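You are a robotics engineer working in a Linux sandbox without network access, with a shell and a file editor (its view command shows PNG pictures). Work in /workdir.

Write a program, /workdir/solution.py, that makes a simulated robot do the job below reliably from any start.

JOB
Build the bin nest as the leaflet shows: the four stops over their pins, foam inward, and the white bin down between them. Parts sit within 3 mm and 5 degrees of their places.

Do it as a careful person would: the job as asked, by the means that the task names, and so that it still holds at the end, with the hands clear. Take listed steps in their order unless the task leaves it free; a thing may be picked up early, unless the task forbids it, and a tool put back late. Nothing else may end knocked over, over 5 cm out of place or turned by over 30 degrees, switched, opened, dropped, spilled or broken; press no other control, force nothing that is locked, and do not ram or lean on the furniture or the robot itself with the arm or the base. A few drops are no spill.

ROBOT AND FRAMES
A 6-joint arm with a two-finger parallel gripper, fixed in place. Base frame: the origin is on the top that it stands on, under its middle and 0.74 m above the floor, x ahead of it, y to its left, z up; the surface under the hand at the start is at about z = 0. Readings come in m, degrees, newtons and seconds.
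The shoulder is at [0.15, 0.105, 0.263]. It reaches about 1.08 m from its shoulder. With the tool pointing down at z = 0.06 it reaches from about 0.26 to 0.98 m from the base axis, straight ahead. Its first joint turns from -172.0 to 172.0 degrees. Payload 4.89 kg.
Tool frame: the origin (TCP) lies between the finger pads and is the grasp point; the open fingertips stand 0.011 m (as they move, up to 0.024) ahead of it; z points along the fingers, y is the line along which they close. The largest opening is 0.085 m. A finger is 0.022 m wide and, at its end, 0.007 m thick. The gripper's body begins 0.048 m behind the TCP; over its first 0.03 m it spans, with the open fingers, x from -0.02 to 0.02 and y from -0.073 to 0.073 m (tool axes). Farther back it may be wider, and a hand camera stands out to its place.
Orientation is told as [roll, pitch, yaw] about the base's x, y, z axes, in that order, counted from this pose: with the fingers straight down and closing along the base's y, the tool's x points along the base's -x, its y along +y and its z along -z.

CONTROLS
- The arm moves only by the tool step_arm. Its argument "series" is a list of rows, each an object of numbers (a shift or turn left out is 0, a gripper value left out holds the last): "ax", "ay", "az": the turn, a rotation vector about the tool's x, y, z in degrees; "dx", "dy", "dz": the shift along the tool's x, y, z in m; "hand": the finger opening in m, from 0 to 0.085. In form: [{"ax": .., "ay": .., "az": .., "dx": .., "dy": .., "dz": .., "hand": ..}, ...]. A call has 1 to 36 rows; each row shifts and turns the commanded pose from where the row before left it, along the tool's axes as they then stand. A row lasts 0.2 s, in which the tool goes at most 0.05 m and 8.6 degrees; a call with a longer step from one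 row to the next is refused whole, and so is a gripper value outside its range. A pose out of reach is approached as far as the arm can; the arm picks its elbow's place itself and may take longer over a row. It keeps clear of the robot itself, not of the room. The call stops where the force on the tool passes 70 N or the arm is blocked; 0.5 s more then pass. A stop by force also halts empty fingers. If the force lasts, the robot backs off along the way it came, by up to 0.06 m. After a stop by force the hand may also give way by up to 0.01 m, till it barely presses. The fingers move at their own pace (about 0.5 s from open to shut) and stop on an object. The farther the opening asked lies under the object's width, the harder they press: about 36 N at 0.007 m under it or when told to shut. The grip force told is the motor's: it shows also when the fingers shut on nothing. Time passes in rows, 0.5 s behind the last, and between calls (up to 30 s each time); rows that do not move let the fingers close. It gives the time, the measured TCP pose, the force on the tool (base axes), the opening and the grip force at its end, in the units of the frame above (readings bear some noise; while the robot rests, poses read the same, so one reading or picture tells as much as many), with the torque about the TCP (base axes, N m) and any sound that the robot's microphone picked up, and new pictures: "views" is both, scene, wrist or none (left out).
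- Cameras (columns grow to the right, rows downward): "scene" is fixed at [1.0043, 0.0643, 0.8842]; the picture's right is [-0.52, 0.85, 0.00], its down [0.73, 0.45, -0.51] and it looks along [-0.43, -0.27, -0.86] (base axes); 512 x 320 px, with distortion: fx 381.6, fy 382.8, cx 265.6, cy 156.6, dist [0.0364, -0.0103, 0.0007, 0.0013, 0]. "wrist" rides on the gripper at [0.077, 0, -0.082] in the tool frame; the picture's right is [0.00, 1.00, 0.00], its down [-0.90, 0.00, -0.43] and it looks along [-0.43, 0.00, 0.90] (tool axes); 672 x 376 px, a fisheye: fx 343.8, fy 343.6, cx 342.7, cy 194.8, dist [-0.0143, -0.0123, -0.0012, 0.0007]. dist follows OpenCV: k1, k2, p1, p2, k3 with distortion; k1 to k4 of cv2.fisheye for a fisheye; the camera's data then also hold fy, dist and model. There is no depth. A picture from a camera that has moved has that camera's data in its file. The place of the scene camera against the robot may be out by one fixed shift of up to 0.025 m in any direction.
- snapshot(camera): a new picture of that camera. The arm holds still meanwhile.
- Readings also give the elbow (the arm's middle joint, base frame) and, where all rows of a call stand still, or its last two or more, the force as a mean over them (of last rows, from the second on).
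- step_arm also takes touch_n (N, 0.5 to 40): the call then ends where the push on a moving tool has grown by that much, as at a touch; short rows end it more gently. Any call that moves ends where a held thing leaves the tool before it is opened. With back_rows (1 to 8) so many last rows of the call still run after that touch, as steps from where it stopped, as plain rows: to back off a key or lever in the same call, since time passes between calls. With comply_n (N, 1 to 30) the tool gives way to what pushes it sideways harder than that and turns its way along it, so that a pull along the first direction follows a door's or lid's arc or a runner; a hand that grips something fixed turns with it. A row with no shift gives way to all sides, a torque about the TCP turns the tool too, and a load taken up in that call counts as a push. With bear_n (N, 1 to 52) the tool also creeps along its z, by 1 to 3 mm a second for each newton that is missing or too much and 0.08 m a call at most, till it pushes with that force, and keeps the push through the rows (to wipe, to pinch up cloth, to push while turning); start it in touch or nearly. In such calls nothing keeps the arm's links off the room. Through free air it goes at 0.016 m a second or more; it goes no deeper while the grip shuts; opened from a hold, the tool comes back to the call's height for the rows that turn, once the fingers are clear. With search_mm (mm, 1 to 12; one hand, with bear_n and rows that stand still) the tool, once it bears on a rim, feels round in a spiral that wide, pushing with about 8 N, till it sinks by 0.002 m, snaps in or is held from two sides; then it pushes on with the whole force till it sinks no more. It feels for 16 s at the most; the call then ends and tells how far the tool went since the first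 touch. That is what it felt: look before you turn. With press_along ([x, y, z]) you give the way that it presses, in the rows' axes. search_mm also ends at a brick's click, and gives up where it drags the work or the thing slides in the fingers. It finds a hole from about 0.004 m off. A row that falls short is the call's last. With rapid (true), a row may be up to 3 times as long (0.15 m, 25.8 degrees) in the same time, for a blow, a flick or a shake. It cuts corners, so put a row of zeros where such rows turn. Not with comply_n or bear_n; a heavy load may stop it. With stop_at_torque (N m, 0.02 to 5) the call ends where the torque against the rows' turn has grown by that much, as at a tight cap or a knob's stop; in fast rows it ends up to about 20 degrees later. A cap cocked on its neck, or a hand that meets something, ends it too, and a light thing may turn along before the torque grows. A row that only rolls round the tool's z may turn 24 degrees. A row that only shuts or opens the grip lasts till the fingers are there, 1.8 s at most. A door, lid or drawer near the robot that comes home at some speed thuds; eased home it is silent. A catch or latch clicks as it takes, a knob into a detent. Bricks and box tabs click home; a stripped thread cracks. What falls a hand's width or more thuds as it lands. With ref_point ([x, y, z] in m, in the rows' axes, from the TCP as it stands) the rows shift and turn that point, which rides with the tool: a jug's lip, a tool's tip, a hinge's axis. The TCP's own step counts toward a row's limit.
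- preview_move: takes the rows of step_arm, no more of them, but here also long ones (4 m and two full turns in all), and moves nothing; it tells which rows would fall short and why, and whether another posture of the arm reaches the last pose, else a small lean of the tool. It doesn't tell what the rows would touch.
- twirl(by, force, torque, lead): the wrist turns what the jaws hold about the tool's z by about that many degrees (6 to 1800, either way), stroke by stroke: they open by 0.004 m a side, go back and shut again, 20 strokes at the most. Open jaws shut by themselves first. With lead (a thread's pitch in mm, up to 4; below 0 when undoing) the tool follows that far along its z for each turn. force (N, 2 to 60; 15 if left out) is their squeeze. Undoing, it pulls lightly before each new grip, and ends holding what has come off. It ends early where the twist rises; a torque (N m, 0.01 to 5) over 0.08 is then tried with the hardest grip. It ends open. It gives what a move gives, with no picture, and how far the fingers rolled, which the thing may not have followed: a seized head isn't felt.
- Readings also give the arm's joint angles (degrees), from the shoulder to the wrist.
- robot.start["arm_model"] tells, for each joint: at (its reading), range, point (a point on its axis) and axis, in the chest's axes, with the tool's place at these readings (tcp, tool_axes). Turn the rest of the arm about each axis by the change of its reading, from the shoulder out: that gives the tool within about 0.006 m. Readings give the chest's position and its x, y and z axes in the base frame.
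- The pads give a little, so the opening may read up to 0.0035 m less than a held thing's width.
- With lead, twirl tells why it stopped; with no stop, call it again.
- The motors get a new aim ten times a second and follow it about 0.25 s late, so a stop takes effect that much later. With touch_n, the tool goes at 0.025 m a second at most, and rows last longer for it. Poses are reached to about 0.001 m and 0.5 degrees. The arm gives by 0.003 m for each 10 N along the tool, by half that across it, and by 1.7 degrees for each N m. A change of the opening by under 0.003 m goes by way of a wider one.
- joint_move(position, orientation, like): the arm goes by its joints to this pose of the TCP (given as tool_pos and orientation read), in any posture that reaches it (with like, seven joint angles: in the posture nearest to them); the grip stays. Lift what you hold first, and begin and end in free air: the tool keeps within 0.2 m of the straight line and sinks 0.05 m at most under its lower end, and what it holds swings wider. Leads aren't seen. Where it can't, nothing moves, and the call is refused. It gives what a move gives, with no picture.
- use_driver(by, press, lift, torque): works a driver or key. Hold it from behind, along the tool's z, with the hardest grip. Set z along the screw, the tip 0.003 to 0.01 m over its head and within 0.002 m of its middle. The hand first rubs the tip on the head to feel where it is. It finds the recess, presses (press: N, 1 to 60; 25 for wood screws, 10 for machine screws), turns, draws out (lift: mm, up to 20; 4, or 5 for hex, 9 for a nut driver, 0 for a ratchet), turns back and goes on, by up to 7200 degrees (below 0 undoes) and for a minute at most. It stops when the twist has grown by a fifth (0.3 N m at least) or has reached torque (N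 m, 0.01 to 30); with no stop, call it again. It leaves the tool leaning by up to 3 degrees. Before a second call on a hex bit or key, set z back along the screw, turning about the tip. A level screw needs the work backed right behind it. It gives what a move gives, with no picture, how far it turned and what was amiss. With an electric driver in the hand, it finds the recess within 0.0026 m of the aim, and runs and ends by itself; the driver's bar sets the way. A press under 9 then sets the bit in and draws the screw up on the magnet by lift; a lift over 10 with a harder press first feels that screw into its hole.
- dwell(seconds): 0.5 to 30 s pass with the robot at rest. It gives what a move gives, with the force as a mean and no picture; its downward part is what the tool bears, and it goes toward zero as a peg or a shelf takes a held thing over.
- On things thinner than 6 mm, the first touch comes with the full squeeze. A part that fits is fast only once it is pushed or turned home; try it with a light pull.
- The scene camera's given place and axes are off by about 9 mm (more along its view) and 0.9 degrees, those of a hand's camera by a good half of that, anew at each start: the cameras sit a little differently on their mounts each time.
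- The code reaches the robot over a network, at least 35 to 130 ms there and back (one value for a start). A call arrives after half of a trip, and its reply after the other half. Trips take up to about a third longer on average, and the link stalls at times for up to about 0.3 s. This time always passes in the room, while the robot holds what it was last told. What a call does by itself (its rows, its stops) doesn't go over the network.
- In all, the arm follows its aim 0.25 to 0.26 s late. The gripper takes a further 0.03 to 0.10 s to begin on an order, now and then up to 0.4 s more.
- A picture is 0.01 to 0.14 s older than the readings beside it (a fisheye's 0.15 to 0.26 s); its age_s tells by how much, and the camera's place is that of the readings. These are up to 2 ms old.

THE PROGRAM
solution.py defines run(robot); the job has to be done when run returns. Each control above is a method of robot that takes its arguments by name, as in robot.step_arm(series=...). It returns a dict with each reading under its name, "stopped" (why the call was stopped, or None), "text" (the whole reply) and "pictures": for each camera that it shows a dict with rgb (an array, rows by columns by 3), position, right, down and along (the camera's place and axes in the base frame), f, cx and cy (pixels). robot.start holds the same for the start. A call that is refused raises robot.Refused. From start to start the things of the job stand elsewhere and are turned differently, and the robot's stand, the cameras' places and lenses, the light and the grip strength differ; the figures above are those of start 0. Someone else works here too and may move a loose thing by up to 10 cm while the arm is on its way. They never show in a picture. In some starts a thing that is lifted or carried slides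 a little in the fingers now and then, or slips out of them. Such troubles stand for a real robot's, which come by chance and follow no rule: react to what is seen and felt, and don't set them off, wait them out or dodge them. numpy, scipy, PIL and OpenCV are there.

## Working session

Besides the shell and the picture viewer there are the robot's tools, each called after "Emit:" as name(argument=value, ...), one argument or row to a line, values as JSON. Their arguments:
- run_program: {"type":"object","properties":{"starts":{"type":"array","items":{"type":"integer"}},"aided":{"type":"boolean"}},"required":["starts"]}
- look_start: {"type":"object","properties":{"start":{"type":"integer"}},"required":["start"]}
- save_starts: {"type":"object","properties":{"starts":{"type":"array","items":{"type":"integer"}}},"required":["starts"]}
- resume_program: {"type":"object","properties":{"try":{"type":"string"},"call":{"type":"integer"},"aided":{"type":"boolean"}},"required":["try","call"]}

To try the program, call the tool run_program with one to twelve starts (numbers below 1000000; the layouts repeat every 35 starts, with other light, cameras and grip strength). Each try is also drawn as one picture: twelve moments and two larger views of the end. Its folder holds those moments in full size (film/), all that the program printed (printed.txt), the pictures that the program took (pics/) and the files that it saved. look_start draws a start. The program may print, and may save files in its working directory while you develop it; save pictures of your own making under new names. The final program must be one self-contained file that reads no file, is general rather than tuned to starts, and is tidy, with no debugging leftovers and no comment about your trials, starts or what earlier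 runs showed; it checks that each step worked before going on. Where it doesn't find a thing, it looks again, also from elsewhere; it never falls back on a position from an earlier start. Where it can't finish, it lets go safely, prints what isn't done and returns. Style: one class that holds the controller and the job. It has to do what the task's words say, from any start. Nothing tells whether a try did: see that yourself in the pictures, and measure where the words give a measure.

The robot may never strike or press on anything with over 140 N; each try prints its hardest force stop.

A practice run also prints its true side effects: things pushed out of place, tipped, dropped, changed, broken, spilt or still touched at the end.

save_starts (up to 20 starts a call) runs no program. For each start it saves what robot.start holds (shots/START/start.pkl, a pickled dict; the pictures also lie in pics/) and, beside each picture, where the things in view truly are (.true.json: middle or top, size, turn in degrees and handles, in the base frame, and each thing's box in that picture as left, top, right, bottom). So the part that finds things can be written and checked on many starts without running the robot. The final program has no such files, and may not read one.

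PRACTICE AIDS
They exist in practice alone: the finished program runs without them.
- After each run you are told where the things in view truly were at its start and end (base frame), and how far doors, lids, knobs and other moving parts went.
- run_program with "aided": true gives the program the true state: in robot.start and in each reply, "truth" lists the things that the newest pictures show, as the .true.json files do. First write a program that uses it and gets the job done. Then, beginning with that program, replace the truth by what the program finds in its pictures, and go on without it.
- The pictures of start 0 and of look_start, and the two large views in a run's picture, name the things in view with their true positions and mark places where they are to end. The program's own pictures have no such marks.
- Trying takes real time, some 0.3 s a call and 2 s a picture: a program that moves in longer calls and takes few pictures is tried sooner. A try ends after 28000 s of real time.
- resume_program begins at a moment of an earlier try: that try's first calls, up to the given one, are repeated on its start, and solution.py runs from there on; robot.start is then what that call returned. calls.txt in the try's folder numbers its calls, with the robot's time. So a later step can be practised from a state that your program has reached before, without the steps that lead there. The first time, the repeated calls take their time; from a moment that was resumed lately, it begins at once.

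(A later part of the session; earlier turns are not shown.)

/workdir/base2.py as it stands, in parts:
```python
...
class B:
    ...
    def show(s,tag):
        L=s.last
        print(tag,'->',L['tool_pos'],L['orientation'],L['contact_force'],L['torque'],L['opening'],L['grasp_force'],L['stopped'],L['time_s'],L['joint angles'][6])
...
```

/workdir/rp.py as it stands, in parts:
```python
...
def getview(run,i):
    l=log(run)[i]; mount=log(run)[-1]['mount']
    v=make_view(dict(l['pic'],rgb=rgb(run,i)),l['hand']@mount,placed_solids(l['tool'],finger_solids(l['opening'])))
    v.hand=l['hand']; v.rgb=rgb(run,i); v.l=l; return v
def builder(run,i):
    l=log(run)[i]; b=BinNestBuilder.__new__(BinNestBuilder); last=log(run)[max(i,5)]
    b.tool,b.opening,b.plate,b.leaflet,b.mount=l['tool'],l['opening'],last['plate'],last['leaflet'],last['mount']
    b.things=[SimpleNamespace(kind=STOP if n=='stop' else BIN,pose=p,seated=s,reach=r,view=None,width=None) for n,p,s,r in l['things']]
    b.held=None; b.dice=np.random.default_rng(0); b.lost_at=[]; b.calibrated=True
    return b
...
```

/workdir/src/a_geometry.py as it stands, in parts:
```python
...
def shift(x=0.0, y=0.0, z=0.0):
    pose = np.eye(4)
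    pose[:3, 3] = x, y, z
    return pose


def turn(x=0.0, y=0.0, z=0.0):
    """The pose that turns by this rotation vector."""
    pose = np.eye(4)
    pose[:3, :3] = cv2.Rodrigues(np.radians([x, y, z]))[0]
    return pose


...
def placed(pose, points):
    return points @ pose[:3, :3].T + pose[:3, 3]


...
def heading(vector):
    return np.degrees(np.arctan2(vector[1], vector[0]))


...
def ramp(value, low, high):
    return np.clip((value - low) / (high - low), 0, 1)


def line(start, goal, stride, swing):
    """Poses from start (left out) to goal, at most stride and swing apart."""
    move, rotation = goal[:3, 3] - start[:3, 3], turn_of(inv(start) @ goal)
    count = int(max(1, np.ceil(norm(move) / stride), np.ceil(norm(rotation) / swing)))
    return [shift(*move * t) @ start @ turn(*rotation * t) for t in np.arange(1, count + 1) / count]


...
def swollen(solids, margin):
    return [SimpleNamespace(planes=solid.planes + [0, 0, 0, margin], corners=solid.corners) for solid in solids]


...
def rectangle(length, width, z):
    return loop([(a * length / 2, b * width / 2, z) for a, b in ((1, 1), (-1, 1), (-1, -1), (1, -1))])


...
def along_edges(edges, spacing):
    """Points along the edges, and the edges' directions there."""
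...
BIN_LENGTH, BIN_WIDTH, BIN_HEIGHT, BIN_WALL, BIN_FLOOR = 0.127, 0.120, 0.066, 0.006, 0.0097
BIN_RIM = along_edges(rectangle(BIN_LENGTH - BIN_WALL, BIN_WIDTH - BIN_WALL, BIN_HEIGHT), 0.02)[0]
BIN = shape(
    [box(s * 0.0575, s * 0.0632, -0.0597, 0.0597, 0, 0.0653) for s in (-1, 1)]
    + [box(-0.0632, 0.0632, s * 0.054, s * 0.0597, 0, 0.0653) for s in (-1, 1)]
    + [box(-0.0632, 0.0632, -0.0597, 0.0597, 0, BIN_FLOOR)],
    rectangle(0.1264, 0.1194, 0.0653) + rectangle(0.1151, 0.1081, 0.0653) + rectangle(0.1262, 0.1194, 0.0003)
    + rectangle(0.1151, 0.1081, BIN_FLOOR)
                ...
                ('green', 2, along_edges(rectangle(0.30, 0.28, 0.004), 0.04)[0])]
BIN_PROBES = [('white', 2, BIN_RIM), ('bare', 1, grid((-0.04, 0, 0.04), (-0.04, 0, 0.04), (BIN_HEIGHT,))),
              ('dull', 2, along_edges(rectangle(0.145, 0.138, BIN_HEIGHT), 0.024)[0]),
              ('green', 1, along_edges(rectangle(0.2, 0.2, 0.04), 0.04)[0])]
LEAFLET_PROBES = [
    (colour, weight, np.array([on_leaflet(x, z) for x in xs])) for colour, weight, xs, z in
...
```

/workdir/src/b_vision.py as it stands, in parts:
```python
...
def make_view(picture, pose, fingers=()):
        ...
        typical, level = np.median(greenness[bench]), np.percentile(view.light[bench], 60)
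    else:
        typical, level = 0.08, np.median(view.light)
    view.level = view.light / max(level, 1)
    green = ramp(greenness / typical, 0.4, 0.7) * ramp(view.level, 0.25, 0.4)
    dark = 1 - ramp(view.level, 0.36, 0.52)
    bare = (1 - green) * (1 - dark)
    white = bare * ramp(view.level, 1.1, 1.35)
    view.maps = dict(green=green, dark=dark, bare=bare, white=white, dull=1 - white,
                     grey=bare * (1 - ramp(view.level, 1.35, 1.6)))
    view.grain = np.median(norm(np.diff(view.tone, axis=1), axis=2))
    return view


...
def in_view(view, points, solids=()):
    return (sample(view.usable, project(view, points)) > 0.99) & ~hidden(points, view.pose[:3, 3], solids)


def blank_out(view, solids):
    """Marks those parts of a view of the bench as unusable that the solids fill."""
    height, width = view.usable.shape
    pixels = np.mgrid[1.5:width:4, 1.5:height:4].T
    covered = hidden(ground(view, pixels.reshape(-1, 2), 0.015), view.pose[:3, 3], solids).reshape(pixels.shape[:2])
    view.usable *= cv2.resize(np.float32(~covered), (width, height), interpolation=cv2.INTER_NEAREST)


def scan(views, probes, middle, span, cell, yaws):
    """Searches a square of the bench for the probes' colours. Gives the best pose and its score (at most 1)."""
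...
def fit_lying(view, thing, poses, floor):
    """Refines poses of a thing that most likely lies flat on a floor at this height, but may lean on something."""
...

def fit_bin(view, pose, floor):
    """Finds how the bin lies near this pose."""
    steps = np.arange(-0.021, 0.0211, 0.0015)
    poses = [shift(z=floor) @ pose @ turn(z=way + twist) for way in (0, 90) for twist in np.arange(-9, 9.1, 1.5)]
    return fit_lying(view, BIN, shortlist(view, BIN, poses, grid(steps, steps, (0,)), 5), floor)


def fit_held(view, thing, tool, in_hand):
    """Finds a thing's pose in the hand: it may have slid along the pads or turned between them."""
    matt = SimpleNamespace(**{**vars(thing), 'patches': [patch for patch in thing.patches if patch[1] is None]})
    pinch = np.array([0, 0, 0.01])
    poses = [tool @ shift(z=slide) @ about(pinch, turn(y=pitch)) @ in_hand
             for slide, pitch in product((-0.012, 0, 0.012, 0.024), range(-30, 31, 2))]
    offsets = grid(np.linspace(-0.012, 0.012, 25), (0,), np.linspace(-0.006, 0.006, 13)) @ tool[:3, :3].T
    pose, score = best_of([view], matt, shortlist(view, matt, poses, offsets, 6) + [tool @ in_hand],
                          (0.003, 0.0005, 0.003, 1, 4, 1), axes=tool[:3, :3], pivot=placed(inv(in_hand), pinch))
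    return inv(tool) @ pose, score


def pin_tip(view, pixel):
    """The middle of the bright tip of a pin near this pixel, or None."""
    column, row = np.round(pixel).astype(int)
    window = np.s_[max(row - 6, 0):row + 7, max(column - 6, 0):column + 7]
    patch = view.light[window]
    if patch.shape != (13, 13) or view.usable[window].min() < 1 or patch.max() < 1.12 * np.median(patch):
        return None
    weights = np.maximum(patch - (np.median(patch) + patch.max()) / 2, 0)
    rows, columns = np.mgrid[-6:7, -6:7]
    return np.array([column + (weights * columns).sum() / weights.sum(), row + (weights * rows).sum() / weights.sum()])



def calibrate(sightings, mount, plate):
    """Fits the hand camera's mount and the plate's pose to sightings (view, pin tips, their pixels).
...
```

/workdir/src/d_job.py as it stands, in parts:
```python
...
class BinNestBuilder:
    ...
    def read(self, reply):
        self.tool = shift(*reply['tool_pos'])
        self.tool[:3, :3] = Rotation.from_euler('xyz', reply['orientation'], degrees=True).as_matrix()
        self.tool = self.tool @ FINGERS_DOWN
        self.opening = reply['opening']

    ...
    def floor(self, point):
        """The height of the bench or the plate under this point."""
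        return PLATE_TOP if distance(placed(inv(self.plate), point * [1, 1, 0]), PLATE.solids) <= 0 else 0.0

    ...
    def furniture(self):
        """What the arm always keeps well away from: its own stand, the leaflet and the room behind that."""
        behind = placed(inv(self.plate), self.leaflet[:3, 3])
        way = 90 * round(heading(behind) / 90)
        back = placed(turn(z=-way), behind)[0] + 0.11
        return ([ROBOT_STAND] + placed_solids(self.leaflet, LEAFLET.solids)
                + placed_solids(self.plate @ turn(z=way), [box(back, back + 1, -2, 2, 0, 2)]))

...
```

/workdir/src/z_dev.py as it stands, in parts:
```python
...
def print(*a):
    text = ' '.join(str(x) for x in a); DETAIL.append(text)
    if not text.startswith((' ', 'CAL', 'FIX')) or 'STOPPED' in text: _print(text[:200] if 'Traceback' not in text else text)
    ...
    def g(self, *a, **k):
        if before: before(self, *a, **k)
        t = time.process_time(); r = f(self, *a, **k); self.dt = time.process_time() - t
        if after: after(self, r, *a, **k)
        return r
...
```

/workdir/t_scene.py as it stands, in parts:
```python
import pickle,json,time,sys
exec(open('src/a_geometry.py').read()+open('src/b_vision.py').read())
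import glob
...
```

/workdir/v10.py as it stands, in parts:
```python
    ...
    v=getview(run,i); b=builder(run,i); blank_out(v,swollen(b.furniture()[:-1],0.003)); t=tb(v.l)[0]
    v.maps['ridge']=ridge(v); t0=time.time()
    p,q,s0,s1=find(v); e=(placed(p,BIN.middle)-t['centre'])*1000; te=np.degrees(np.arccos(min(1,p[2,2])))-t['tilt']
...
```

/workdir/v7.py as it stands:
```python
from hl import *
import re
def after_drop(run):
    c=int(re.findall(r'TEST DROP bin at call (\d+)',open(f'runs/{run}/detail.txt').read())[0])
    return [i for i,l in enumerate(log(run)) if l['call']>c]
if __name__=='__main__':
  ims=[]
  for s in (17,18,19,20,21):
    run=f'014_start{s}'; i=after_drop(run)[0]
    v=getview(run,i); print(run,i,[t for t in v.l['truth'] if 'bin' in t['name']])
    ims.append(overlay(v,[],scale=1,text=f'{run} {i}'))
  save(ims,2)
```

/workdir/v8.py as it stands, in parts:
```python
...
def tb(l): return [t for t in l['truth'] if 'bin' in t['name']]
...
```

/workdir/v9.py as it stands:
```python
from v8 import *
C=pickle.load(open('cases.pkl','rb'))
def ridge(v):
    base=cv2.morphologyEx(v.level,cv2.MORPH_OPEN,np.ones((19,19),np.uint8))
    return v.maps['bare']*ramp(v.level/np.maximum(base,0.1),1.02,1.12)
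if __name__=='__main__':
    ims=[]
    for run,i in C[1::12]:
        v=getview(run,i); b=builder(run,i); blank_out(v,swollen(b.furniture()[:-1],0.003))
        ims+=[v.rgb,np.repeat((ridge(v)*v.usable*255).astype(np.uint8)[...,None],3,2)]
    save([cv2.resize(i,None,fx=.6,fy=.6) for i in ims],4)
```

```bash
cd /workdir && sed -i "s/v.maps\['ridge'\]=ridge(v)/v.maps['ridge']=0.45+0.55*ridge(v)/" v10.py && time python3 v10.py
```

```text
014_start17 27 s 0.18 0.28 q 0.19 vis 0.71 [180.9 -10.6  -4.4] tilt err -0.2 yaw -87 3.2s BAD
014_start17 28 s 0.54 0.75 q 0.78 vis 1.00 [-0.4  0.2  0. ] tilt err -0.4 yaw 0 2.7s 
014_start17 31 s 0.20 0.28 q 0.17 vis 0.79 [104.9 -19.3   4.2] tilt err -15.3 yaw 20 2.7s BAD
014_start17 40 s 0.22 0.27 q 0.18 vis 1.00 [218.7 -16.6 -35.5] tilt err -1.3 yaw -63 2.3s BAD
014_start17 74 s 0.14 0.38 q 0.53 vis 0.38 [  8.3  -9.7 -16.4] tilt err -1.0 yaw 1 2.4s BAD
014_start17 164 s 0.35 0.51 q 0.45 vis 0.46 [ -1.2  -1.6 -14.4] tilt err -7.3 yaw -2 2.3s BAD
014_start17 184 s 0.20 0.31 q 0.22 vis 0.96 [ 92.1  -0.6 -12.4] tilt err 4.9 yaw 7 2.1s BAD
014_start17 393 s 0.27 0.62 q 0.80 vis 0.92 [-0.1  0.1  0.2] tilt err -0.1 yaw 0 2.3s 
014_start17 394 s 0.44 0.74 q 0.82 vis 1.00 [-0.4  0.1 -0.1] tilt err -0.4 yaw 0 2.4s 
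014_start18 34 s 0.51 0.69 q 0.84 vis 0.83 [ 0.1 -0.2  0.2] tilt err 0.3 yaw 0 2.4s 
014_start18 35 s 0.44 0.77 q 0.78 vis 0.92 [0.1 0.1 0.3] tilt err 0.4 yaw 0 2.1s 
014_start18 38 s 0.39 0.64 q 0.80 vis 0.83 [ 0.1 -0.1  0.4] tilt err 0.2 yaw 0 2.0s 
014_start18 47 s 0.36 0.56 q 0.83 vis 0.67 [ 0.2 -0.3  0.9] tilt err -0.2 yaw 0 2.0s 
014_start18 65 s 0.48 0.72 q 0.86 vis 0.96 [0.4 0.5 0.1] tilt err 0.5 yaw 0 2.1s 
014_start18 74 s 0.44 0.73 q 0.79 vis 0.92 [ 0.5 -0.   0.4] tilt err 0.5 yaw 0 2.5s 
014_start18 101 s 0.41 0.72 q 0.80 vis 0.79 [0.5 0.  0.7] tilt err 0.1 yaw 0 2.2s 
014_start18 128 s 0.32 0.49 q 0.78 vis 0.62 [0.4 0.5 0.4] tilt err 0.6 yaw 0 2.0s 
014_start18 213 s 0.47 0.68 q 0.85 vis 0.83 [0.6 0.2 0.4] tilt err 0.5 yaw 0 2.1s 
014_start18 231 s 0.29 0.50 q 0.79 vis 0.67 [0.7 0.3 0.2] tilt err 0.7 yaw 0 2.0s 
014_start18 233 s 0.25 0.45 q 0.75 vis 0.50 [0.4 0.5 0.6] tilt err 0.6 yaw 0 2.0s 
014_start18 236 s 0.45 0.76 q 0.79 vis 0.92 [0.5 0.  0.2] tilt err 0.3 yaw 0 2.6s 
014_start18 268 s 0.27 0.41 q 0.33 vis 0.71 [ 0.1  6.6 -8. ] tilt err 7.2 yaw 89 2.1s BAD
014_start18 269 s 0.40 0.69 q 0.81 vis 0.83 [0.4 0.1 0.6] tilt err 0.4 yaw 0 2.0s 
014_start18 330 s 0.38 0.57 q 0.84 vis 0.75 [0.5 0.6 0.7] tilt err 0.5 yaw 0 2.0s 
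014_start18 340 s 0.44 0.65 q 0.81 vis 0.79 [0.6 0.3 0.3] tilt err 0.6 yaw 0 2.0s 
014_start18 351 s 0.49 0.61 q 0.80 vis 0.75 [0.3 0.1 0.4] tilt err 0.6 yaw 0 2.2s 
014_start18 363 s 0.52 0.75 q 0.84 vis 0.88 [0.1 0.4 0.7] tilt err 0.6 yaw 0 2.1s 
014_start18 369 s 0.37 0.45 q 0.39 vis 0.46 [ 32.5   0.3 -30.4] tilt err -1.8 yaw -89 2.0s BAD
014_start19 36 s 0.54 0.82 q 0.84 vis 1.00 [-0.4  1.8 -0.5] tilt err -0.5 yaw 1 2.6s 
014_start19 37 s 0.42 0.70 q 0.80 vis 1.00 [-0.1  0.8  0.6] tilt err -0.2 yaw 1 2.1s 
014_start19 39 s 0.38 0.53 q 0.67 vis 0.58 [ 4.8 -0.5 -6.4] tilt err 2.1 yaw -86 2.0s BAD
014_start19 40 s 0.38 0.58 q 0.81 vis 0.75 [ 1.2  2.  -0.4] tilt err -0.6 yaw 1 2.1s 
014_start19 41 s 0.46 0.79 q 0.86 vis 0.96 [0.6 1.4 0.2] tilt err -0.3 yaw 1 2.3s 
014_start19 44 s 0.52 0.73 q 0.86 vis 0.92 [ 1.2 -0.1 -0.2] tilt err -0.6 yaw 1 2.1s 
014_start19 60 s 0.53 0.76 q 0.84 vis 0.88 [2.2 0.1 0. ] tilt err -0.1 yaw 1 2.1s 
014_start19 64 s 0.39 0.74 q 0.79 vis 0.88 [ 1.1  1.6 -0.3] tilt err -0.6 yaw 1 2.0s 
014_start19 79 s 0.25 0.38 q 0.24 vis 1.00 [-44.6  57.5 -36.4] tilt err 6.2 yaw 14 2.2s BAD
014_start19 82 s 0.45 0.71 q 0.80 vis 0.96 [-0.   1.6 -0. ] tilt err -0.4 yaw 1 2.1s 
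014_start19 109 s 0.47 0.77 q 0.85 vis 1.00 [-0.5  1.4 -0.1] tilt err -0.2 yaw 1 2.1s 
014_start19 118 s 0.39 0.63 q 0.84 vis 0.83 [-0.1 -0.5  0.2] tilt err -0.3 yaw 1 2.1s 
014_start19 127 s 0.40 0.76 q 0.83 vis 0.96 [-1.   0.5  0.1] tilt err -0.2 yaw 1 2.5s 
014_start19 154 s 0.37 0.69 q 0.81 vis 0.92 [-0.4 -0.5  0. ] tilt err -0.2 yaw 1 2.1s 
014_start19 235 s 0.44 0.66 q 0.77 vis 0.88 [ 0.7 -0.4  0.2] tilt err -0.2 yaw 1 2.4s 
014_start19 271 s 0.43 0.77 q 0.79 vis 0.92 [1.2 0.8 0.1] tilt err -0.7 yaw 1 2.2s 
014_start19 334 s 0.37 0.55 q 0.75 vis 0.79 [1.7 0.6 0.2] tilt err -0.3 yaw 1 2.5s 
014_start19 335 s 0.45 0.69 q 0.81 vis 0.83 [0.9 1.1 0.2] tilt err -0.4 yaw 1 2.4s 
014_start20 40 s 0.40 0.60 q 0.82 vis 0.62 [0.3 0.3 0.7] tilt err 0.3 yaw -0 3.2s 
014_start20 41 s 0.36 0.62 q 0.85 vis 0.71 [0.1 0.2 0.7] tilt err 0.3 yaw -0 2.5s 
014_start20 44 s 0.44 0.73 q 0.85 vis 0.88 [0.5 0.1 0.4] tilt err 0.1 yaw -0 2.2s 
014_start20 47 s 0.37 0.50 q 0.75 vis 0.58 [0.4 0.4 0.9] tilt err 0.1 yaw -0 2.5s 
014_start20 53 s 0.45 0.71 q 0.86 vis 0.92 [0.4 0.6 0.9] tilt err 0.1 yaw -0 2.6s 
014_start20 56 s 0.37 0.53 q 0.33 vis 0.71 [ 15.8  -1.1 -26.8] tilt err 25.5 yaw 3 2.1s BAD
014_start20 62 s 0.33 0.46 q 0.44 vis 0.54 [ 2.3 -4.5 -7.6] tilt err 5.3 yaw -1 2.2s BAD
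014_start20 65 s 0.35 0.50 q 0.40 vis 0.62 [ -9.4  23.9 -45.2] tilt err 17.3 yaw -4 2.4s BAD
014_start20 71 s 0.40 0.60 q 0.60 vis 0.62 [-1.3 -1.3  0.6] tilt err 2.2 yaw -0 2.7s 
014_start20 74 s 0.43 0.61 q 0.83 vis 0.79 [0.2 0.4 0.5] tilt err 0.0 yaw -0 2.9s 
014_start20 83 s 0.38 0.51 q 0.47 vis 0.54 [-16.9 -11.  -31.8] tilt err 7.5 yaw 0 2.8s BAD
014_start20 89 s 0.48 0.74 q 0.84 vis 0.88 [0.1 0.1 0.3] tilt err 0.1 yaw -0 2.4s 
014_start20 101 s 0.44 0.59 q 0.79 vis 0.67 [0.6 0.4 1. ] tilt err 0.2 yaw -0 2.5s 
014_start20 187 s 0.42 0.68 q 0.84 vis 0.83 [0.1 0.2 0.3] tilt err 0.0 yaw -0 2.7s 
014_start20 196 s 0.37 0.54 q 0.76 vis 0.67 [-0.1  0.4  1.2] tilt err 0.2 yaw -0 2.6s 
014_start20 230 s 0.30 0.44 q 0.42 vis 0.58 [  9.1  12.3 -33.6] tilt err 5.3 yaw -0 2.4s BAD
014_start20 344 s 0.30 0.47 q 0.29 vis 0.92 [ -3.2 -17.9 -22. ] tilt err 23.3 yaw -5 2.4s BAD
014_start20 345 s 0.37 0.58 q 0.78 vis 0.58 [0.3 0.2 0.6] tilt err 0.2 yaw -0 2.7s 
014_start20 348 s 0.33 0.44 q 0.22 vis 0.62 [ 98.6 -90.9 -43.2] tilt err 27.7 yaw 82 3.3s BAD
014_start20 350 s 0.27 0.35 q 0.10 vis 0.88 [ 92.6 -73.9 -54.1] tilt err 23.2 yaw 2 2.4s BAD
014_start21 41 s 0.22 0.64 q 0.84 vis 0.92 [-0.3 -0.1  0.8] tilt err 0.0 yaw -0 2.7s 
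014_start21 44 s 0.22 0.30 q 0.25 vis 0.62 [-243.4  -77.5   12.4] tilt err -10.2 yaw 57 2.1s BAD
014_start21 59 s 0.27 0.45 q 0.43 vis 0.42 [ -1.4   4.3 -34.4] tilt err -14.5 yaw -90 2.0s BAD
014_start21 85 s 0.27 0.47 q 0.47 vis 0.54 [  5.8  -9.  -12.9] tilt err -0.4 yaw 4 2.0s BAD
014_start21 192 s 0.18 0.35 q 0.30 vis 0.50 [-21.1   1.9 -38.4] tilt err -4.2 yaw -21 2.0s BAD
014_start21 360 s 0.24 0.33 q 0.48 vis 0.33 [14.1 22.5 -1.8] tilt err -8.8 yaw 6 2.4s BAD
49 72
real	2m54.541s
user	2m54.371s
sys	0m0.357s
```

```bash
cd /workdir && cp -r src src_v2 && python3 - <<'E'
import re
p='src/a_geometry.py'; s=open(p).read()
a=s.index("BIN_PROBES = ["); b=s.index("LEAFLET_PROBES")
s=s[:a]+"RIM_PROBES = [('ridge', 1, along_edges(rectangle(BIN_LENGTH - BIN_WALL, BIN_WIDTH - BIN_WALL, 0), 0.012)[0])]\n"+s[b:]
s=s.replace('''def line(start,''','''def changed(record, **fields):
    return SimpleNamespace(**{**vars(record), **fields})


def line(start,''')
open(p,'w').write(s)
p='src/b_vision.py'; s=open(p).read()
s=s.replace('''    view.maps = dict(green=green, dark=dark, bare=bare, white=white, dull=1 - white,
''','''    around = cv2.morphologyEx(view.level, cv2.MORPH_OPEN, np.ones((19, 19), np.uint8))
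    ridge = 0.45 + 0.55 * bare * ramp(view.level / np.maximum(around, 0.1), 1.02, 1.12)
    view.maps = dict(green=green, dark=dark, bare=bare, white=white, dull=1 - white, ridge=ridge,
''')
a=s.index("def fit_bin("); b=s.index("def fit_held(")
s=s[:a]+'''def scan_for_rim(view, plane, span, cell, yaws):
    """Searches a plane, given as a pose, for the bin's rim. Gives its pose and score."""
    pose, score = scan([changed(view, pose=inv(plane) @ view.pose)], RIM_PROBES, (0, 0), span, cell, yaws)
    return plane @ pose, score


def bin_guesses(view):
    """The poses, best first, in which the bin's bright rim may show. It may be propped up on the stops."""
    eye = view.pose[:3, 3]
    level = [scan_for_rim(view, shift(*eye[:2], z), 0.4, 0.005, range(0, 90, 5)) for z in (0.066, 0.08, 0.095, 0.11)]
    ray = max(level, key=lambda rim: rim[1])[0][:3, 3] - eye
    rims = [scan_for_rim(view, shift(*eye + ray * (z - eye[2]) / ray[2]) @ turn(x, y), 0.036, 0.003, range(0, 180, 4))
            for z, x, y in product(np.arange(0.066, 0.117, 0.008), range(-20, 21, 10), range(-20, 21, 10))
            if np.hypot(x, y) < 25]
    return [pose @ turn(z=way) @ shift(z=-BIN_HEIGHT)
            for pose, score in sorted(rims, key=lambda rim: -rim[1])[:6] if score > 0.35 for way in (0, 90)]


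'''+s[b:]
s=s.replace("SimpleNamespace(**{**vars(thing), 'patches': [patch for patch in thing.patches if patch[1] is None]})","changed(thing, patches=[patch for patch in thing.patches if patch[1] is None])")
s=s.replace("weights.sum()])\n\n\n\n","weights.sum()])\n\n\n")
open(p,'w').write(s)
E
cat > v11.py <<'E'
from v8 import *
runs=sys.argv[1:]
for run in runs:
    L=log(run); ids=[i for i,l in enumerate(L) if not l['held'] and i>0][:6]+[len(L)-1]
    allb=[t for l in L for t in tb(l)]
    for i in ids:
        v=getview(run,i); b=builder(run,i); blank_out(v,swollen(b.furniture()[:-1],0.003)); t=(tb(v.l) or allb)[0]
        tp=shift(*t['centre'])@turn(z=t['yaw'])@shift(z=-.033); tv=in_view(v,placed(tp,BIN_RIM)).mean(); d=norm(tp[:3,3]-v.pose[:3,3])
        t0=time.time(); g=bin_guesses(v)
        if not g:
            if tv>0.3: print(run,i,'tv %.2f d %.2f'%(tv,d),'none')
            continue
        p,q=fit_lying(v,BIN,g,b.floor(g[0][:3,3])); e=(placed(p,BIN.middle)-t['centre'])*1000; te=np.degrees(np.arccos(min(1,p[2,2])))-t['tilt']; ye=(heading(p[:3,0])-t['yaw']+90)%180-90
        good=norm(e)<3 and abs(te)<2.5 and abs(ye)<3
        print(run,i,'tv %.2f d %.2f'%(tv,d),'q %.2f vis %.2f'%(q,in_view(v,placed(p,BIN_RIM)).mean()),e.round(1),'tilt err %.1f yaw %.0f'%(te,ye),'%.1fs'%(time.time()-t0),'' if good else 'BAD')
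E
(python3 v11.py 011_start{1,2,3,4,5,6} 012_start{7,8} > o1.txt &  python3 v11.py 012_start{9,10,11,12,13,14,15,16} > o2.txt; wait); cat o1.txt o2.txt
```

```text
011_start1 1 tv 0.38 d 0.46 q 0.28 vis 0.42 [ 8.8 -4.5 -0. ] tilt err 0.4 yaw -73 2.4s BAD
011_start1 3 tv 0.33 d 0.45 q 0.47 vis 0.38 [7.7 8.3 0. ] tilt err 0.6 yaw -90 2.4s BAD
011_start1 4 tv 0.54 d 0.36 q 0.75 vis 0.54 [-0.3  0.7  0.4] tilt err 0.4 yaw -0 2.6s 
011_start1 5 tv 0.62 d 0.25 q 0.80 vis 0.62 [-0.6  0.3  0.1] tilt err 0.3 yaw -0 2.5s 
011_start1 43 tv 1.00 d 0.26 q 0.79 vis 1.00 [-0.1  0.3 -0. ] tilt err 0.3 yaw -0 2.6s 
011_start2 5 tv 0.75 d 0.25 q 0.82 vis 0.75 [0.2 0.5 0.4] tilt err 0.4 yaw 0 2.8s 
011_start2 30 tv 1.00 d 0.26 q 0.88 vis 1.00 [-0.  -0.2  0.2] tilt err 0.4 yaw 0 2.6s 
011_start3 2 tv 0.46 d 0.36 q 0.83 vis 0.46 [-0.3  0.2  0.1] tilt err 0.3 yaw 0 3.0s 
011_start3 4 tv 0.71 d 0.34 q 0.81 vis 0.71 [0.2 0.  0.8] tilt err 0.3 yaw 0 2.6s 
011_start3 27 tv 1.00 d 0.26 q 0.83 vis 1.00 [-0.3  0.2  0.5] tilt err 0.3 yaw 0 2.6s 
011_start4 1 tv 0.42 d 0.46 q 0.58 vis 0.46 [12.3 -5.2  0. ] tilt err 1.6 yaw 89 3.0s BAD
011_start4 3 tv 0.29 d 0.46 q 0.16 vis 0.83 [112.3 -10.1  -0. ] tilt err 0.5 yaw -79 2.4s BAD
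011_start4 4 tv 0.46 d 0.37 q 0.77 vis 0.46 [ 0.7 -0.4  0.2] tilt err 0.4 yaw -0 2.5s 
011_start4 5 tv 0.75 d 0.25 q 0.82 vis 0.75 [ 0.2 -0.1  0.4] tilt err 0.3 yaw -0 2.8s 
011_start4 6 tv 0.54 d 0.35 q 0.78 vis 0.54 [-0.  -0.2  0.7] tilt err 0.1 yaw -0 2.4s 
011_start4 33 tv 1.00 d 0.26 q 0.83 vis 1.00 [ 0.4 -0.4  0.2] tilt err 0.1 yaw -0 2.4s 
011_start5 5 tv 1.00 d 0.26 q 0.80 vis 1.00 [0.3 0.1 0.3] tilt err 0.1 yaw 0 2.5s 
011_start5 35 tv 1.00 d 0.27 q 0.89 vis 1.00 [ 0.  -0.1  0.1] tilt err 0.2 yaw 0 2.6s 
011_start6 4 tv 0.38 d 0.37 q 0.61 vis 0.42 [ 4.7 -1.5 -0. ] tilt err 0.4 yaw -90 2.4s BAD
011_start6 5 tv 0.67 d 0.25 q 0.85 vis 0.67 [ 0.  -0.3  0.5] tilt err 0.2 yaw 0 2.5s 
011_start6 6 tv 0.42 d 0.35 q 0.68 vis 0.38 [-0.  -0.6  0.3] tilt err 0.2 yaw 1 2.4s 
011_start6 30 tv 1.00 d 0.26 q 0.89 vis 1.00 [0.2 0.4 0.4] tilt err 0.1 yaw 0 3.0s 
012_start7 4 tv 0.42 d 0.40 q 0.59 vis 0.42 [9.9 5.4 8.6] tilt err 3.2 yaw -2 2.7s BAD
012_start7 5 tv 1.00 d 0.26 q 0.88 vis 1.00 [0.3 0.  0.4] tilt err 0.4 yaw 0 2.5s 
012_start7 30 tv 1.00 d 0.26 q 0.82 vis 1.00 [0.1 0.7 0.5] tilt err 0.2 yaw -0 2.6s 
012_start8 4 tv 0.54 d 0.41 q 0.66 vis 0.54 [ 0.9 -0.9  0.3] tilt err 0.1 yaw 0 2.3s 
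012_start8 26 tv 1.00 d 0.27 q 0.81 vis 1.00 [ 0.1 -0.  -0. ] tilt err 0.2 yaw 0 2.4s 
012_start9 2 tv 0.38 d 0.33 q 0.42 vis 0.46 [156.6 -98.1  18.5] tilt err 9.0 yaw 83 2.3s BAD
012_start9 3 tv 0.42 d 0.47 q 0.49 vis 0.33 [18.5 -0.2  4.8] tilt err 4.4 yaw -89 2.5s BAD
012_start9 4 tv 0.33 d 0.37 none
012_start9 26 tv 1.00 d 0.27 q 0.85 vis 1.00 [-0.   0.1  0.4] tilt err 0.2 yaw 0 2.5s 
012_start10 2 tv 0.42 d 0.33 q 0.72 vis 0.42 [ 0.1  0.2 -0.1] tilt err 0.4 yaw 0 2.3s 
012_start10 3 tv 0.29 d 0.46 q 0.18 vis 0.33 [-11.8  32.6  -0. ] tilt err 0.4 yaw -27 2.2s BAD
012_start10 4 tv 0.42 d 0.37 q 0.76 vis 0.46 [0.8 0.6 0.3] tilt err 0.1 yaw 0 2.6s 
012_start10 5 tv 0.58 d 0.26 q 0.79 vis 0.58 [0.1 0.3 0.3] tilt err 0.3 yaw -0 2.4s 
012_start10 26 tv 1.00 d 0.27 q 0.88 vis 1.00 [ 0.5 -0.5  0.6] tilt err 0.2 yaw -0 2.8s 
012_start11 4 tv 0.50 d 0.34 q 0.74 vis 0.50 [-0.1 -0.2  0.1] tilt err 0.2 yaw 0 2.4s 
012_start11 5 tv 0.71 d 0.26 q 0.89 vis 0.71 [-0.1 -0.2  0.2] tilt err 0.1 yaw -0 2.7s 
012_start11 30 tv 1.00 d 0.26 q 0.83 vis 1.00 [0.4 0.2 0.6] tilt err 0.1 yaw -0 2.5s 
012_start12 3 tv 0.29 d 0.46 q 0.43 vis 0.33 [37.7 23.3 15.9] tilt err 11.9 yaw -6 2.3s BAD
012_start12 4 tv 0.54 d 0.37 q 0.31 vis 0.50 [1.6 1.4 0. ] tilt err 0.3 yaw 79 2.4s BAD
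012_start12 43 tv 1.00 d 0.26 q 0.78 vis 1.00 [-0.2  0.3  0.7] tilt err 0.2 yaw 0 2.4s 
012_start13 1 tv 0.21 d 0.43 q 0.09 vis 0.88 [112.9  63.6  12. ] tilt err 0.4 yaw 37 2.4s BAD
012_start13 2 tv 0.38 d 0.30 none
012_start13 3 tv 0.42 d 0.44 q 0.50 vis 0.42 [18.4  9.4  4.2] tilt err 5.9 yaw -89 2.3s BAD
012_start13 4 tv 0.58 d 0.35 q 0.78 vis 0.58 [0.5 0.6 0.6] tilt err 0.2 yaw 0 2.4s 
012_start13 8 tv 0.58 d 0.36 q 0.77 vis 0.58 [0.3 0.4 0.3] tilt err 0.4 yaw 1 2.6s 
012_start13 31 tv 1.00 d 0.26 q 0.86 vis 1.00 [0.1 0.  0.4] tilt err 0.0 yaw 0 2.5s 
012_start14 2 tv 0.50 d 0.33 q 0.77 vis 0.54 [ 0.1 -0.1  0.3] tilt err 0.4 yaw 0 2.4s 
012_start14 4 tv 0.92 d 0.32 q 0.78 vis 0.92 [ 0.5 -0.1  0.8] tilt err 0.0 yaw 0 2.6s 
012_start14 5 tv 1.00 d 0.26 q 0.89 vis 1.00 [ 0.1 -0.2 -0. ] tilt err 0.1 yaw 0 2.8s 
012_start14 27 tv 1.00 d 0.26 q 0.88 vis 1.00 [-0.4 -0.7  0.3] tilt err 0.1 yaw 0 2.6s 
012_start15 2 tv 0.54 d 0.36 q 0.76 vis 0.54 [-0.3  0.3  0.2] tilt err 0.1 yaw 1 2.6s 
012_start15 4 tv 1.00 d 0.34 q 0.78 vis 1.00 [0.1 0.1 0.5] tilt err 0.1 yaw 1 3.0s 
012_start15 5 tv 1.00 d 0.26 q 0.80 vis 1.00 [-0.4  0.1  0.5] tilt err 0.1 yaw 0 2.8s 
012_start15 28 tv 1.00 d 0.26 q 0.88 vis 1.00 [ 0.2 -0.4  0.3] tilt err 0.1 yaw -0 2.6s 
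012_start16 2 tv 0.38 d 0.33 q 0.73 vis 0.38 [-0.7  0.7  0.2] tilt err 0.2 yaw 0 2.1s 
012_start16 3 tv 0.33 d 0.46 q 0.47 vis 0.42 [85.4  3.5 36.5] tilt err 20.9 yaw -84 2.1s BAD
012_start16 4 tv 0.58 d 0.37 q 0.79 vis 0.54 [-1.  -0.   0.3] tilt err 0.5 yaw 1 2.4s 
012_start16 27 tv 1.00 d 0.27 q 0.83 vis 1.00 [-0.9 -0.4  0.2] tilt err 0.0 yaw -0 2.4s 
```

```bash
cd /workdir && cat x_prev.py; python3 -c "
import pickle
d=pickle.load(open('runs/017_start21/prev.pkl','rb')); print(type(d),len(d)); print(d[0])"
```

```text
import re
def joints_of(tool):
    position, axis = tool[:3, 3], tool[:3, 2]
    frame, link = arm_plane(position, axis)
    x, _, z = placed(inv(frame), position - HAND_LENGTH * axis - WRIST_LINK * link)
    bend = np.arccos(np.clip((x * x + z * z - UPPER_ARM ** 2 - FOREARM ** 2) / (2 * UPPER_ARM * FOREARM), -1, 1))
    lean = np.arctan2(x, z) - np.arctan2(FOREARM * np.sin(bend), UPPER_ARM + FOREARM * np.cos(bend))
    return np.degrees([np.arctan2(frame[1, 0], frame[0, 0]), lean, bend, lean + bend + np.arctan2(link[2], link @ frame[:3, 0]), np.arccos(axis @ frame[:3, 1]), np.arctan2(link @ tool[:3, 1], -link @ tool[:3, 0])])
def prelude(b):
    rng = np.random.default_rng(1); out = []
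    stand = swollen([ROBOT_STAND], 0.012) + [BENCH]
    while len(out) < 300:
        r = rng.uniform(0.25, 0.55) if rng.random() < 0.7 else rng.uniform(0.55, 1.0); a = np.radians(rng.uniform(-80, 80))
        t = rng.uniform(0, 70); d = rng.uniform(0, 2 * np.pi)
        goal = shift(r * np.cos(a), r * np.sin(a), rng.uniform(0.03, 0.2)) @ turn(t * np.cos(d), t * np.sin(d)) @ turn(z=rng.uniform(0, 360)) @ FINGERS_DOWN
        if not b.is_free(goal, 0.05, stand, (0,)): continue
        poses = sweep(b.tool, goal)[0][1:]
        if not all(posture(p).in_range for p in poses): continue
        poses = [poses[i] for i in np.unique(np.linspace(0, len(poses) - 1, 24).round().astype(int))]
        ch = [inv(p) @ q for p, q in zip([b.tool] + poses, poses)]
        rows = [dict(zip(('dx', 'dy', 'dz', 'ax', 'ay', 'az'), np.r_[c[:3, 3], turn_of(c)].tolist())) for c in ch]
        text = b.robot.preview_move(series=rows)['text']
        m = re.search(r'\(row (\d+): ([^;]*)', text)
        n = int(m.group(1)) - 1 if m else len(poses)
        out.append(dict(ok=[joints_of(p) for p in poses[:n]], bad=joints_of(poses[n]) if m else None, why=m and m.group(2), pose=poses[min(n, len(poses) - 1)], text=text))
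    pickle.dump(out, open('prev.pkl', 'wb'))
    raise Exception('done')
<class 'list'> 300
{'ok': [array([  0.734489  ,  -2.75330643, 113.45657821, 109.39751587,
        90.51494637,   3.10973997]), array([ -2.75744866,  -3.37128249, 115.1330529 , 107.8249681 ,
        91.83509122,   4.38999113]), array([ -4.50460898,  -3.52977609, 115.87470295, 107.09232736,
        92.64354341,   5.03011671]), array([ -7.9778922 ,  -3.53306745, 117.17915583, 105.78412673,
        94.55859937,   6.31036787]), array([ -9.69541109,  -3.37461109, 117.74756994, 105.22574583,
        95.66304918,   6.95049345]), array([-13.07387156,  -2.73433412, 118.72980487, 104.33457589,
        98.15407125,   8.23074462]), array([-16.35892124,  -1.66648213, 119.52076425, 103.77456014,
       100.9971196 ,   9.51099578]), array([-17.9620547 ,  -0.97593324, 119.84901285, 103.62520664,
       102.53941996,  10.15112136]), array([-21.08648301,   0.70600596, 120.37710089, 103.5901385 ,
       105.83941156,  11.43137252]), array([-22.60836184,   1.69097897, 120.5782511 , 103.70220524,
       107.58583099,  12.0714981 ]), array([-25.5766575 ,   3.92991902, 120.85514294, 104.17358615,
       111.24231429,  13.35174926]), array([-28.45547017,   6.49854462, 120.96084447, 104.95099692,
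       115.0776936 ,  14.63200042]), array([-29.86625022,   7.89474901, 120.94664021, 105.4437936 ,
       117.04792185,  15.272126  ]), array([-32.64080934,  10.88600059, 120.77557993, 106.613363  ,
       121.06530297,  16.55237717]), array([-35.36509044,  14.10795835, 120.39999416, 107.99395641,
       125.14947823,  17.83262833]), array([-36.71221413,  15.79238978, 120.12949823, 108.75039987,
       127.20386007,  18.47275391]), array([-39.38161969,  19.28222797, 119.41043004, 110.37059271,
       131.31338491,  19.75300507]), array([-40.70502812,  21.07754946, 118.95685324, 111.22519153,
       133.35960371,  20.39313065]), array([-43.32971606,  24.74514323, 117.84992492, 113.00410468,
       137.41420595,  21.67338181]), array([-45.92220702,  28.48677026, 116.4631347 , 114.85847492,
       141.3931609 ,  22.95363297]), array([-47.20449125,  30.37605625, 115.66057174, 115.8109905 ,
       143.3456118 ,  23.59375855]), array([-49.73584691,  34.1772206 , 113.83074198, 117.77167896,
       147.16094589,  24.87400972]), array([-50.98247587,  36.08511765, 112.80157457, 118.78660664,
       149.01820813,  25.5141353 ])], 'bad': array([-53.43117848,  39.91079213, 110.51112044, 120.91755757,
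       152.61917348,  26.79438646]), 'why': "the arm would meet the robot's body", 'pose': array([[-0.41379626,  0.33088162, -0.84810967,  0.29197083],
       [ 0.90578647,  0.24300266, -0.34713193, -0.44847174],
       [ 0.09123333, -0.91184816, -0.40026169,  0.1019655 ],
       [ 0.        ,  0.        ,  0.        ,  1.        ]]), 'text': "would fall short: row 24 (row 24: the arm would meet the robot's body; short by 0.006 m and 1.0 degrees; no clear posture reaches the last pose from here; it does with the tool turned by [5.0, 4.0, -14.0] degrees about the base axes)"}
```

```bash
cd /workdir && cat runs/01[12]_*/detail.txt | grep 'add bin' | awk '{print $5,$6}' | sort | tr '\n' ' '; echo; cat runs/01[12]_*/detail.txt | grep 'add stop' | awk '{print $5}' | sort | uniq -c | tr '\n' ' '; echo
python3 - <<'E'
import pickle,numpy as np
np.set_printoptions(precision=0,suppress=True,linewidth=150)
d=pickle.load(open('runs/017_start21/prev.pkl','rb'))
for e in d:
    if e['bad'] is not None: print(e['bad'],e['why'],(e['pose'][:3,3]*1000), 'tilt %.0f'%np.degrees(np.arccos(-e['pose'][2,2])))
ok=np.array([j for e in d for j in e['ok']])
print(len(ok))
def rule(j): return (j[:,2]<157.5)&(j[:,4]<145)&((j[:,2]<138)|(j[:,3]>125))
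bad=np.array([e['bad'] for e in d if e['bad'] is not None])
print('bad passing',rule(bad).sum(),'ok rejected',(~rule(ok)).sum())
hi=ok[ok[:,2]>138]
for lo in range(138,160,3):
    m=hi[(hi[:,2]>lo)&(hi[:,2]<=lo+3)]
    print(lo,len(m),np.sort(m[:,3])[:12])
E
```

```text
q0.60 d0.29 q0.60 d0.41 q0.61 d0.28 q0.63 d0.35 q0.63 d0.37 q0.63 d0.42 q0.65 d0.37 q0.65 d0.41 q0.66 d0.35 q0.67 d0.32 q0.67 d0.40 q0.67 d0.42 q0.68 d0.40 q0.68 d0.40 q0.69 d0.23 q0.69 d0.24 q0.69 d0.28 q0.69 d0.35 q0.69 d0.37 q0.70 d0.24 q0.70 d0.38 q0.70 d0.46 q0.71 d0.23 q0.71 d0.24 q0.71 d0.24 q0.71 d0.25 q0.71 d0.30 q0.71 d0.33 q0.71 d0.36 q0.71 d0.37 q0.71 d0.38 q0.71 d0.38 q0.71 d0.46 q0.72 d0.24 q0.72 d0.24 q0.72 d0.24 q0.72 d0.25 q0.72 d0.39 q0.73 d0.23 q0.73 d0.24 q0.73 d0.25 q0.73 d0.25 q0.73 d0.26 q0.73 d0.32 q0.73 d0.36 q0.73 d0.36 q0.73 d0.36 q0.73 d0.38 q0.74 d0.24 q0.74 d0.24 q0.74 d0.24 q0.74 d0.25 q0.74 d0.25 q0.74 d0.26 q0.74 d0.27 q0.74 d0.33 q0.74 d0.33 q0.74 d0.34 q0.74 d0.34 q0.74 d0.36 q0.74 d0.38 q0.74 d0.39 q0.74 d0.42 q0.75 d0.23 q0.75 d0.23 q0.75 d0.24 q0.75 d0.24 q0.75 d0.25 q0.75 d0.25 q0.75 d0.26 q0.75 d0.40 q0.76 d0.24 q0.76 d0.24 q0.76 d0.25 q0.76 d0.25 q0.76 d0.25 q0.76 d0.26 q0.76 d0.26 q0.76 d0.26 q0.76 d0.27 q0.76 d0.38 q0.76 d0.42 q0.77 d0.24 q0.77 d0.24 q0.77 d0.26 q0.77 d0.33 q0.77 d0.38 q0.77 d0.39 q0.78 d0.24 q0.78 d0.26 q0.78 d0.26 q0.78 d0.26 q0.78 d0.27 q0.79 d0.26 q0.79 d0.26 q0.80 d0.25 q0.80 d0.26 q0.80 d0.26 q0.81 d0.25 q0.81 d0.27 q0.82 d0.26 q0.82 d0.26 q0.82 d0.27 q0.83 d0.26 
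      2 q0.45       3 q0.46       1 q0.47       1 q0.54       1 q0.56       2 q0.57       1 q0.58       4 q0.59       1 q0.60       5 q0.61       3 q0.62       8 q0.63      12 q0.64      14 q0.65      15 q0.66      21 q0.67      31 q0.68      33 q0.69      38 q0.70      41 q0.71      39 q0.72      45 q0.73      54 q0.74      36 q0.75      33 q0.76      18 q0.77      16 q0.78      16 q0.79      10 q0.80       7 q0.81       1 q0.82       2 q0.83       1 q0.84 
[-53.  40. 111. 121. 153.  27.] the arm would meet the robot's body [ 292. -448.  102.] tilt 66
[-44. -27. 152.  90.  68.  20.] the arm would meet the robot's body [273. 103. 176.] tilt 41
[-112.  -16.  143.  104.   65. -103.] the arm would meet the robot's body [ 204. -274.  193.] tilt 34
[-117.  -20.  148.  118.   63.  -17.] the arm would meet the robot's body [ 174. -312.  191.] tilt 28
[ 35.  32. 140. 176. 152.  67.] the arm would meet the robot's body [422. 153. 126.] tilt 62
[ 35. -26. 149. 121.  97. 101.] the arm would meet the robot's body [195. 219. 190.] tilt 8
[-103.  -52.  159.  105.   62.  -92.] the arm would meet the robot's body [ 272. -185.  195.] tilt 28
[ 32. -30. 150. 116.  70. -15.] the arm would meet the robot's body [124. 294. 199.] tilt 20
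[-106.    6.  144.  117.   59.   21.] the arm would meet the robot's body [ 249. -278.  120.] tilt 44
[-78. -50. 150.  91.  72. -84.] the arm would meet the robot's body [291. -75. 224.] tilt 21
[ -36.   52.   69.  109.  150. -120.] the arm would meet the robot's body [ 618. -493.  182.] tilt 60
[-42. -55. 156. 100.  80.  43.] the arm would meet the robot's body [276.  44. 191.] tilt 10
[-106.   10.  149.  159.   84. -120.] the arm would meet the robot's body [ 122. -353.   80.] tilt 6
6524
bad passing 1 ok rejected 369
138 283 [ 98.  98. 104. 105. 105. 106. 107. 107. 107. 108. 108. 108.]
141 236 [ 86.  87.  88.  99. 100. 103. 109. 109. 109. 109. 110. 110.]
144 187 [ 90.  92.  95.  97.  98. 101. 103. 109. 109. 110. 111. 111.]
147 155 [ 92.  94.  95.  98.  99.  99. 100. 100. 101. 101. 102. 103.]
150 102 [106. 107. 107. 108. 109. 110. 110. 112. 112. 112. 113. 113.]
153 52 [106. 114. 115. 115. 115. 116. 116. 118. 119. 122. 124. 124.]
156 39 [105. 109. 112. 114. 115. 116. 118. 120. 123. 123. 128. 131.]
159 0 []
```

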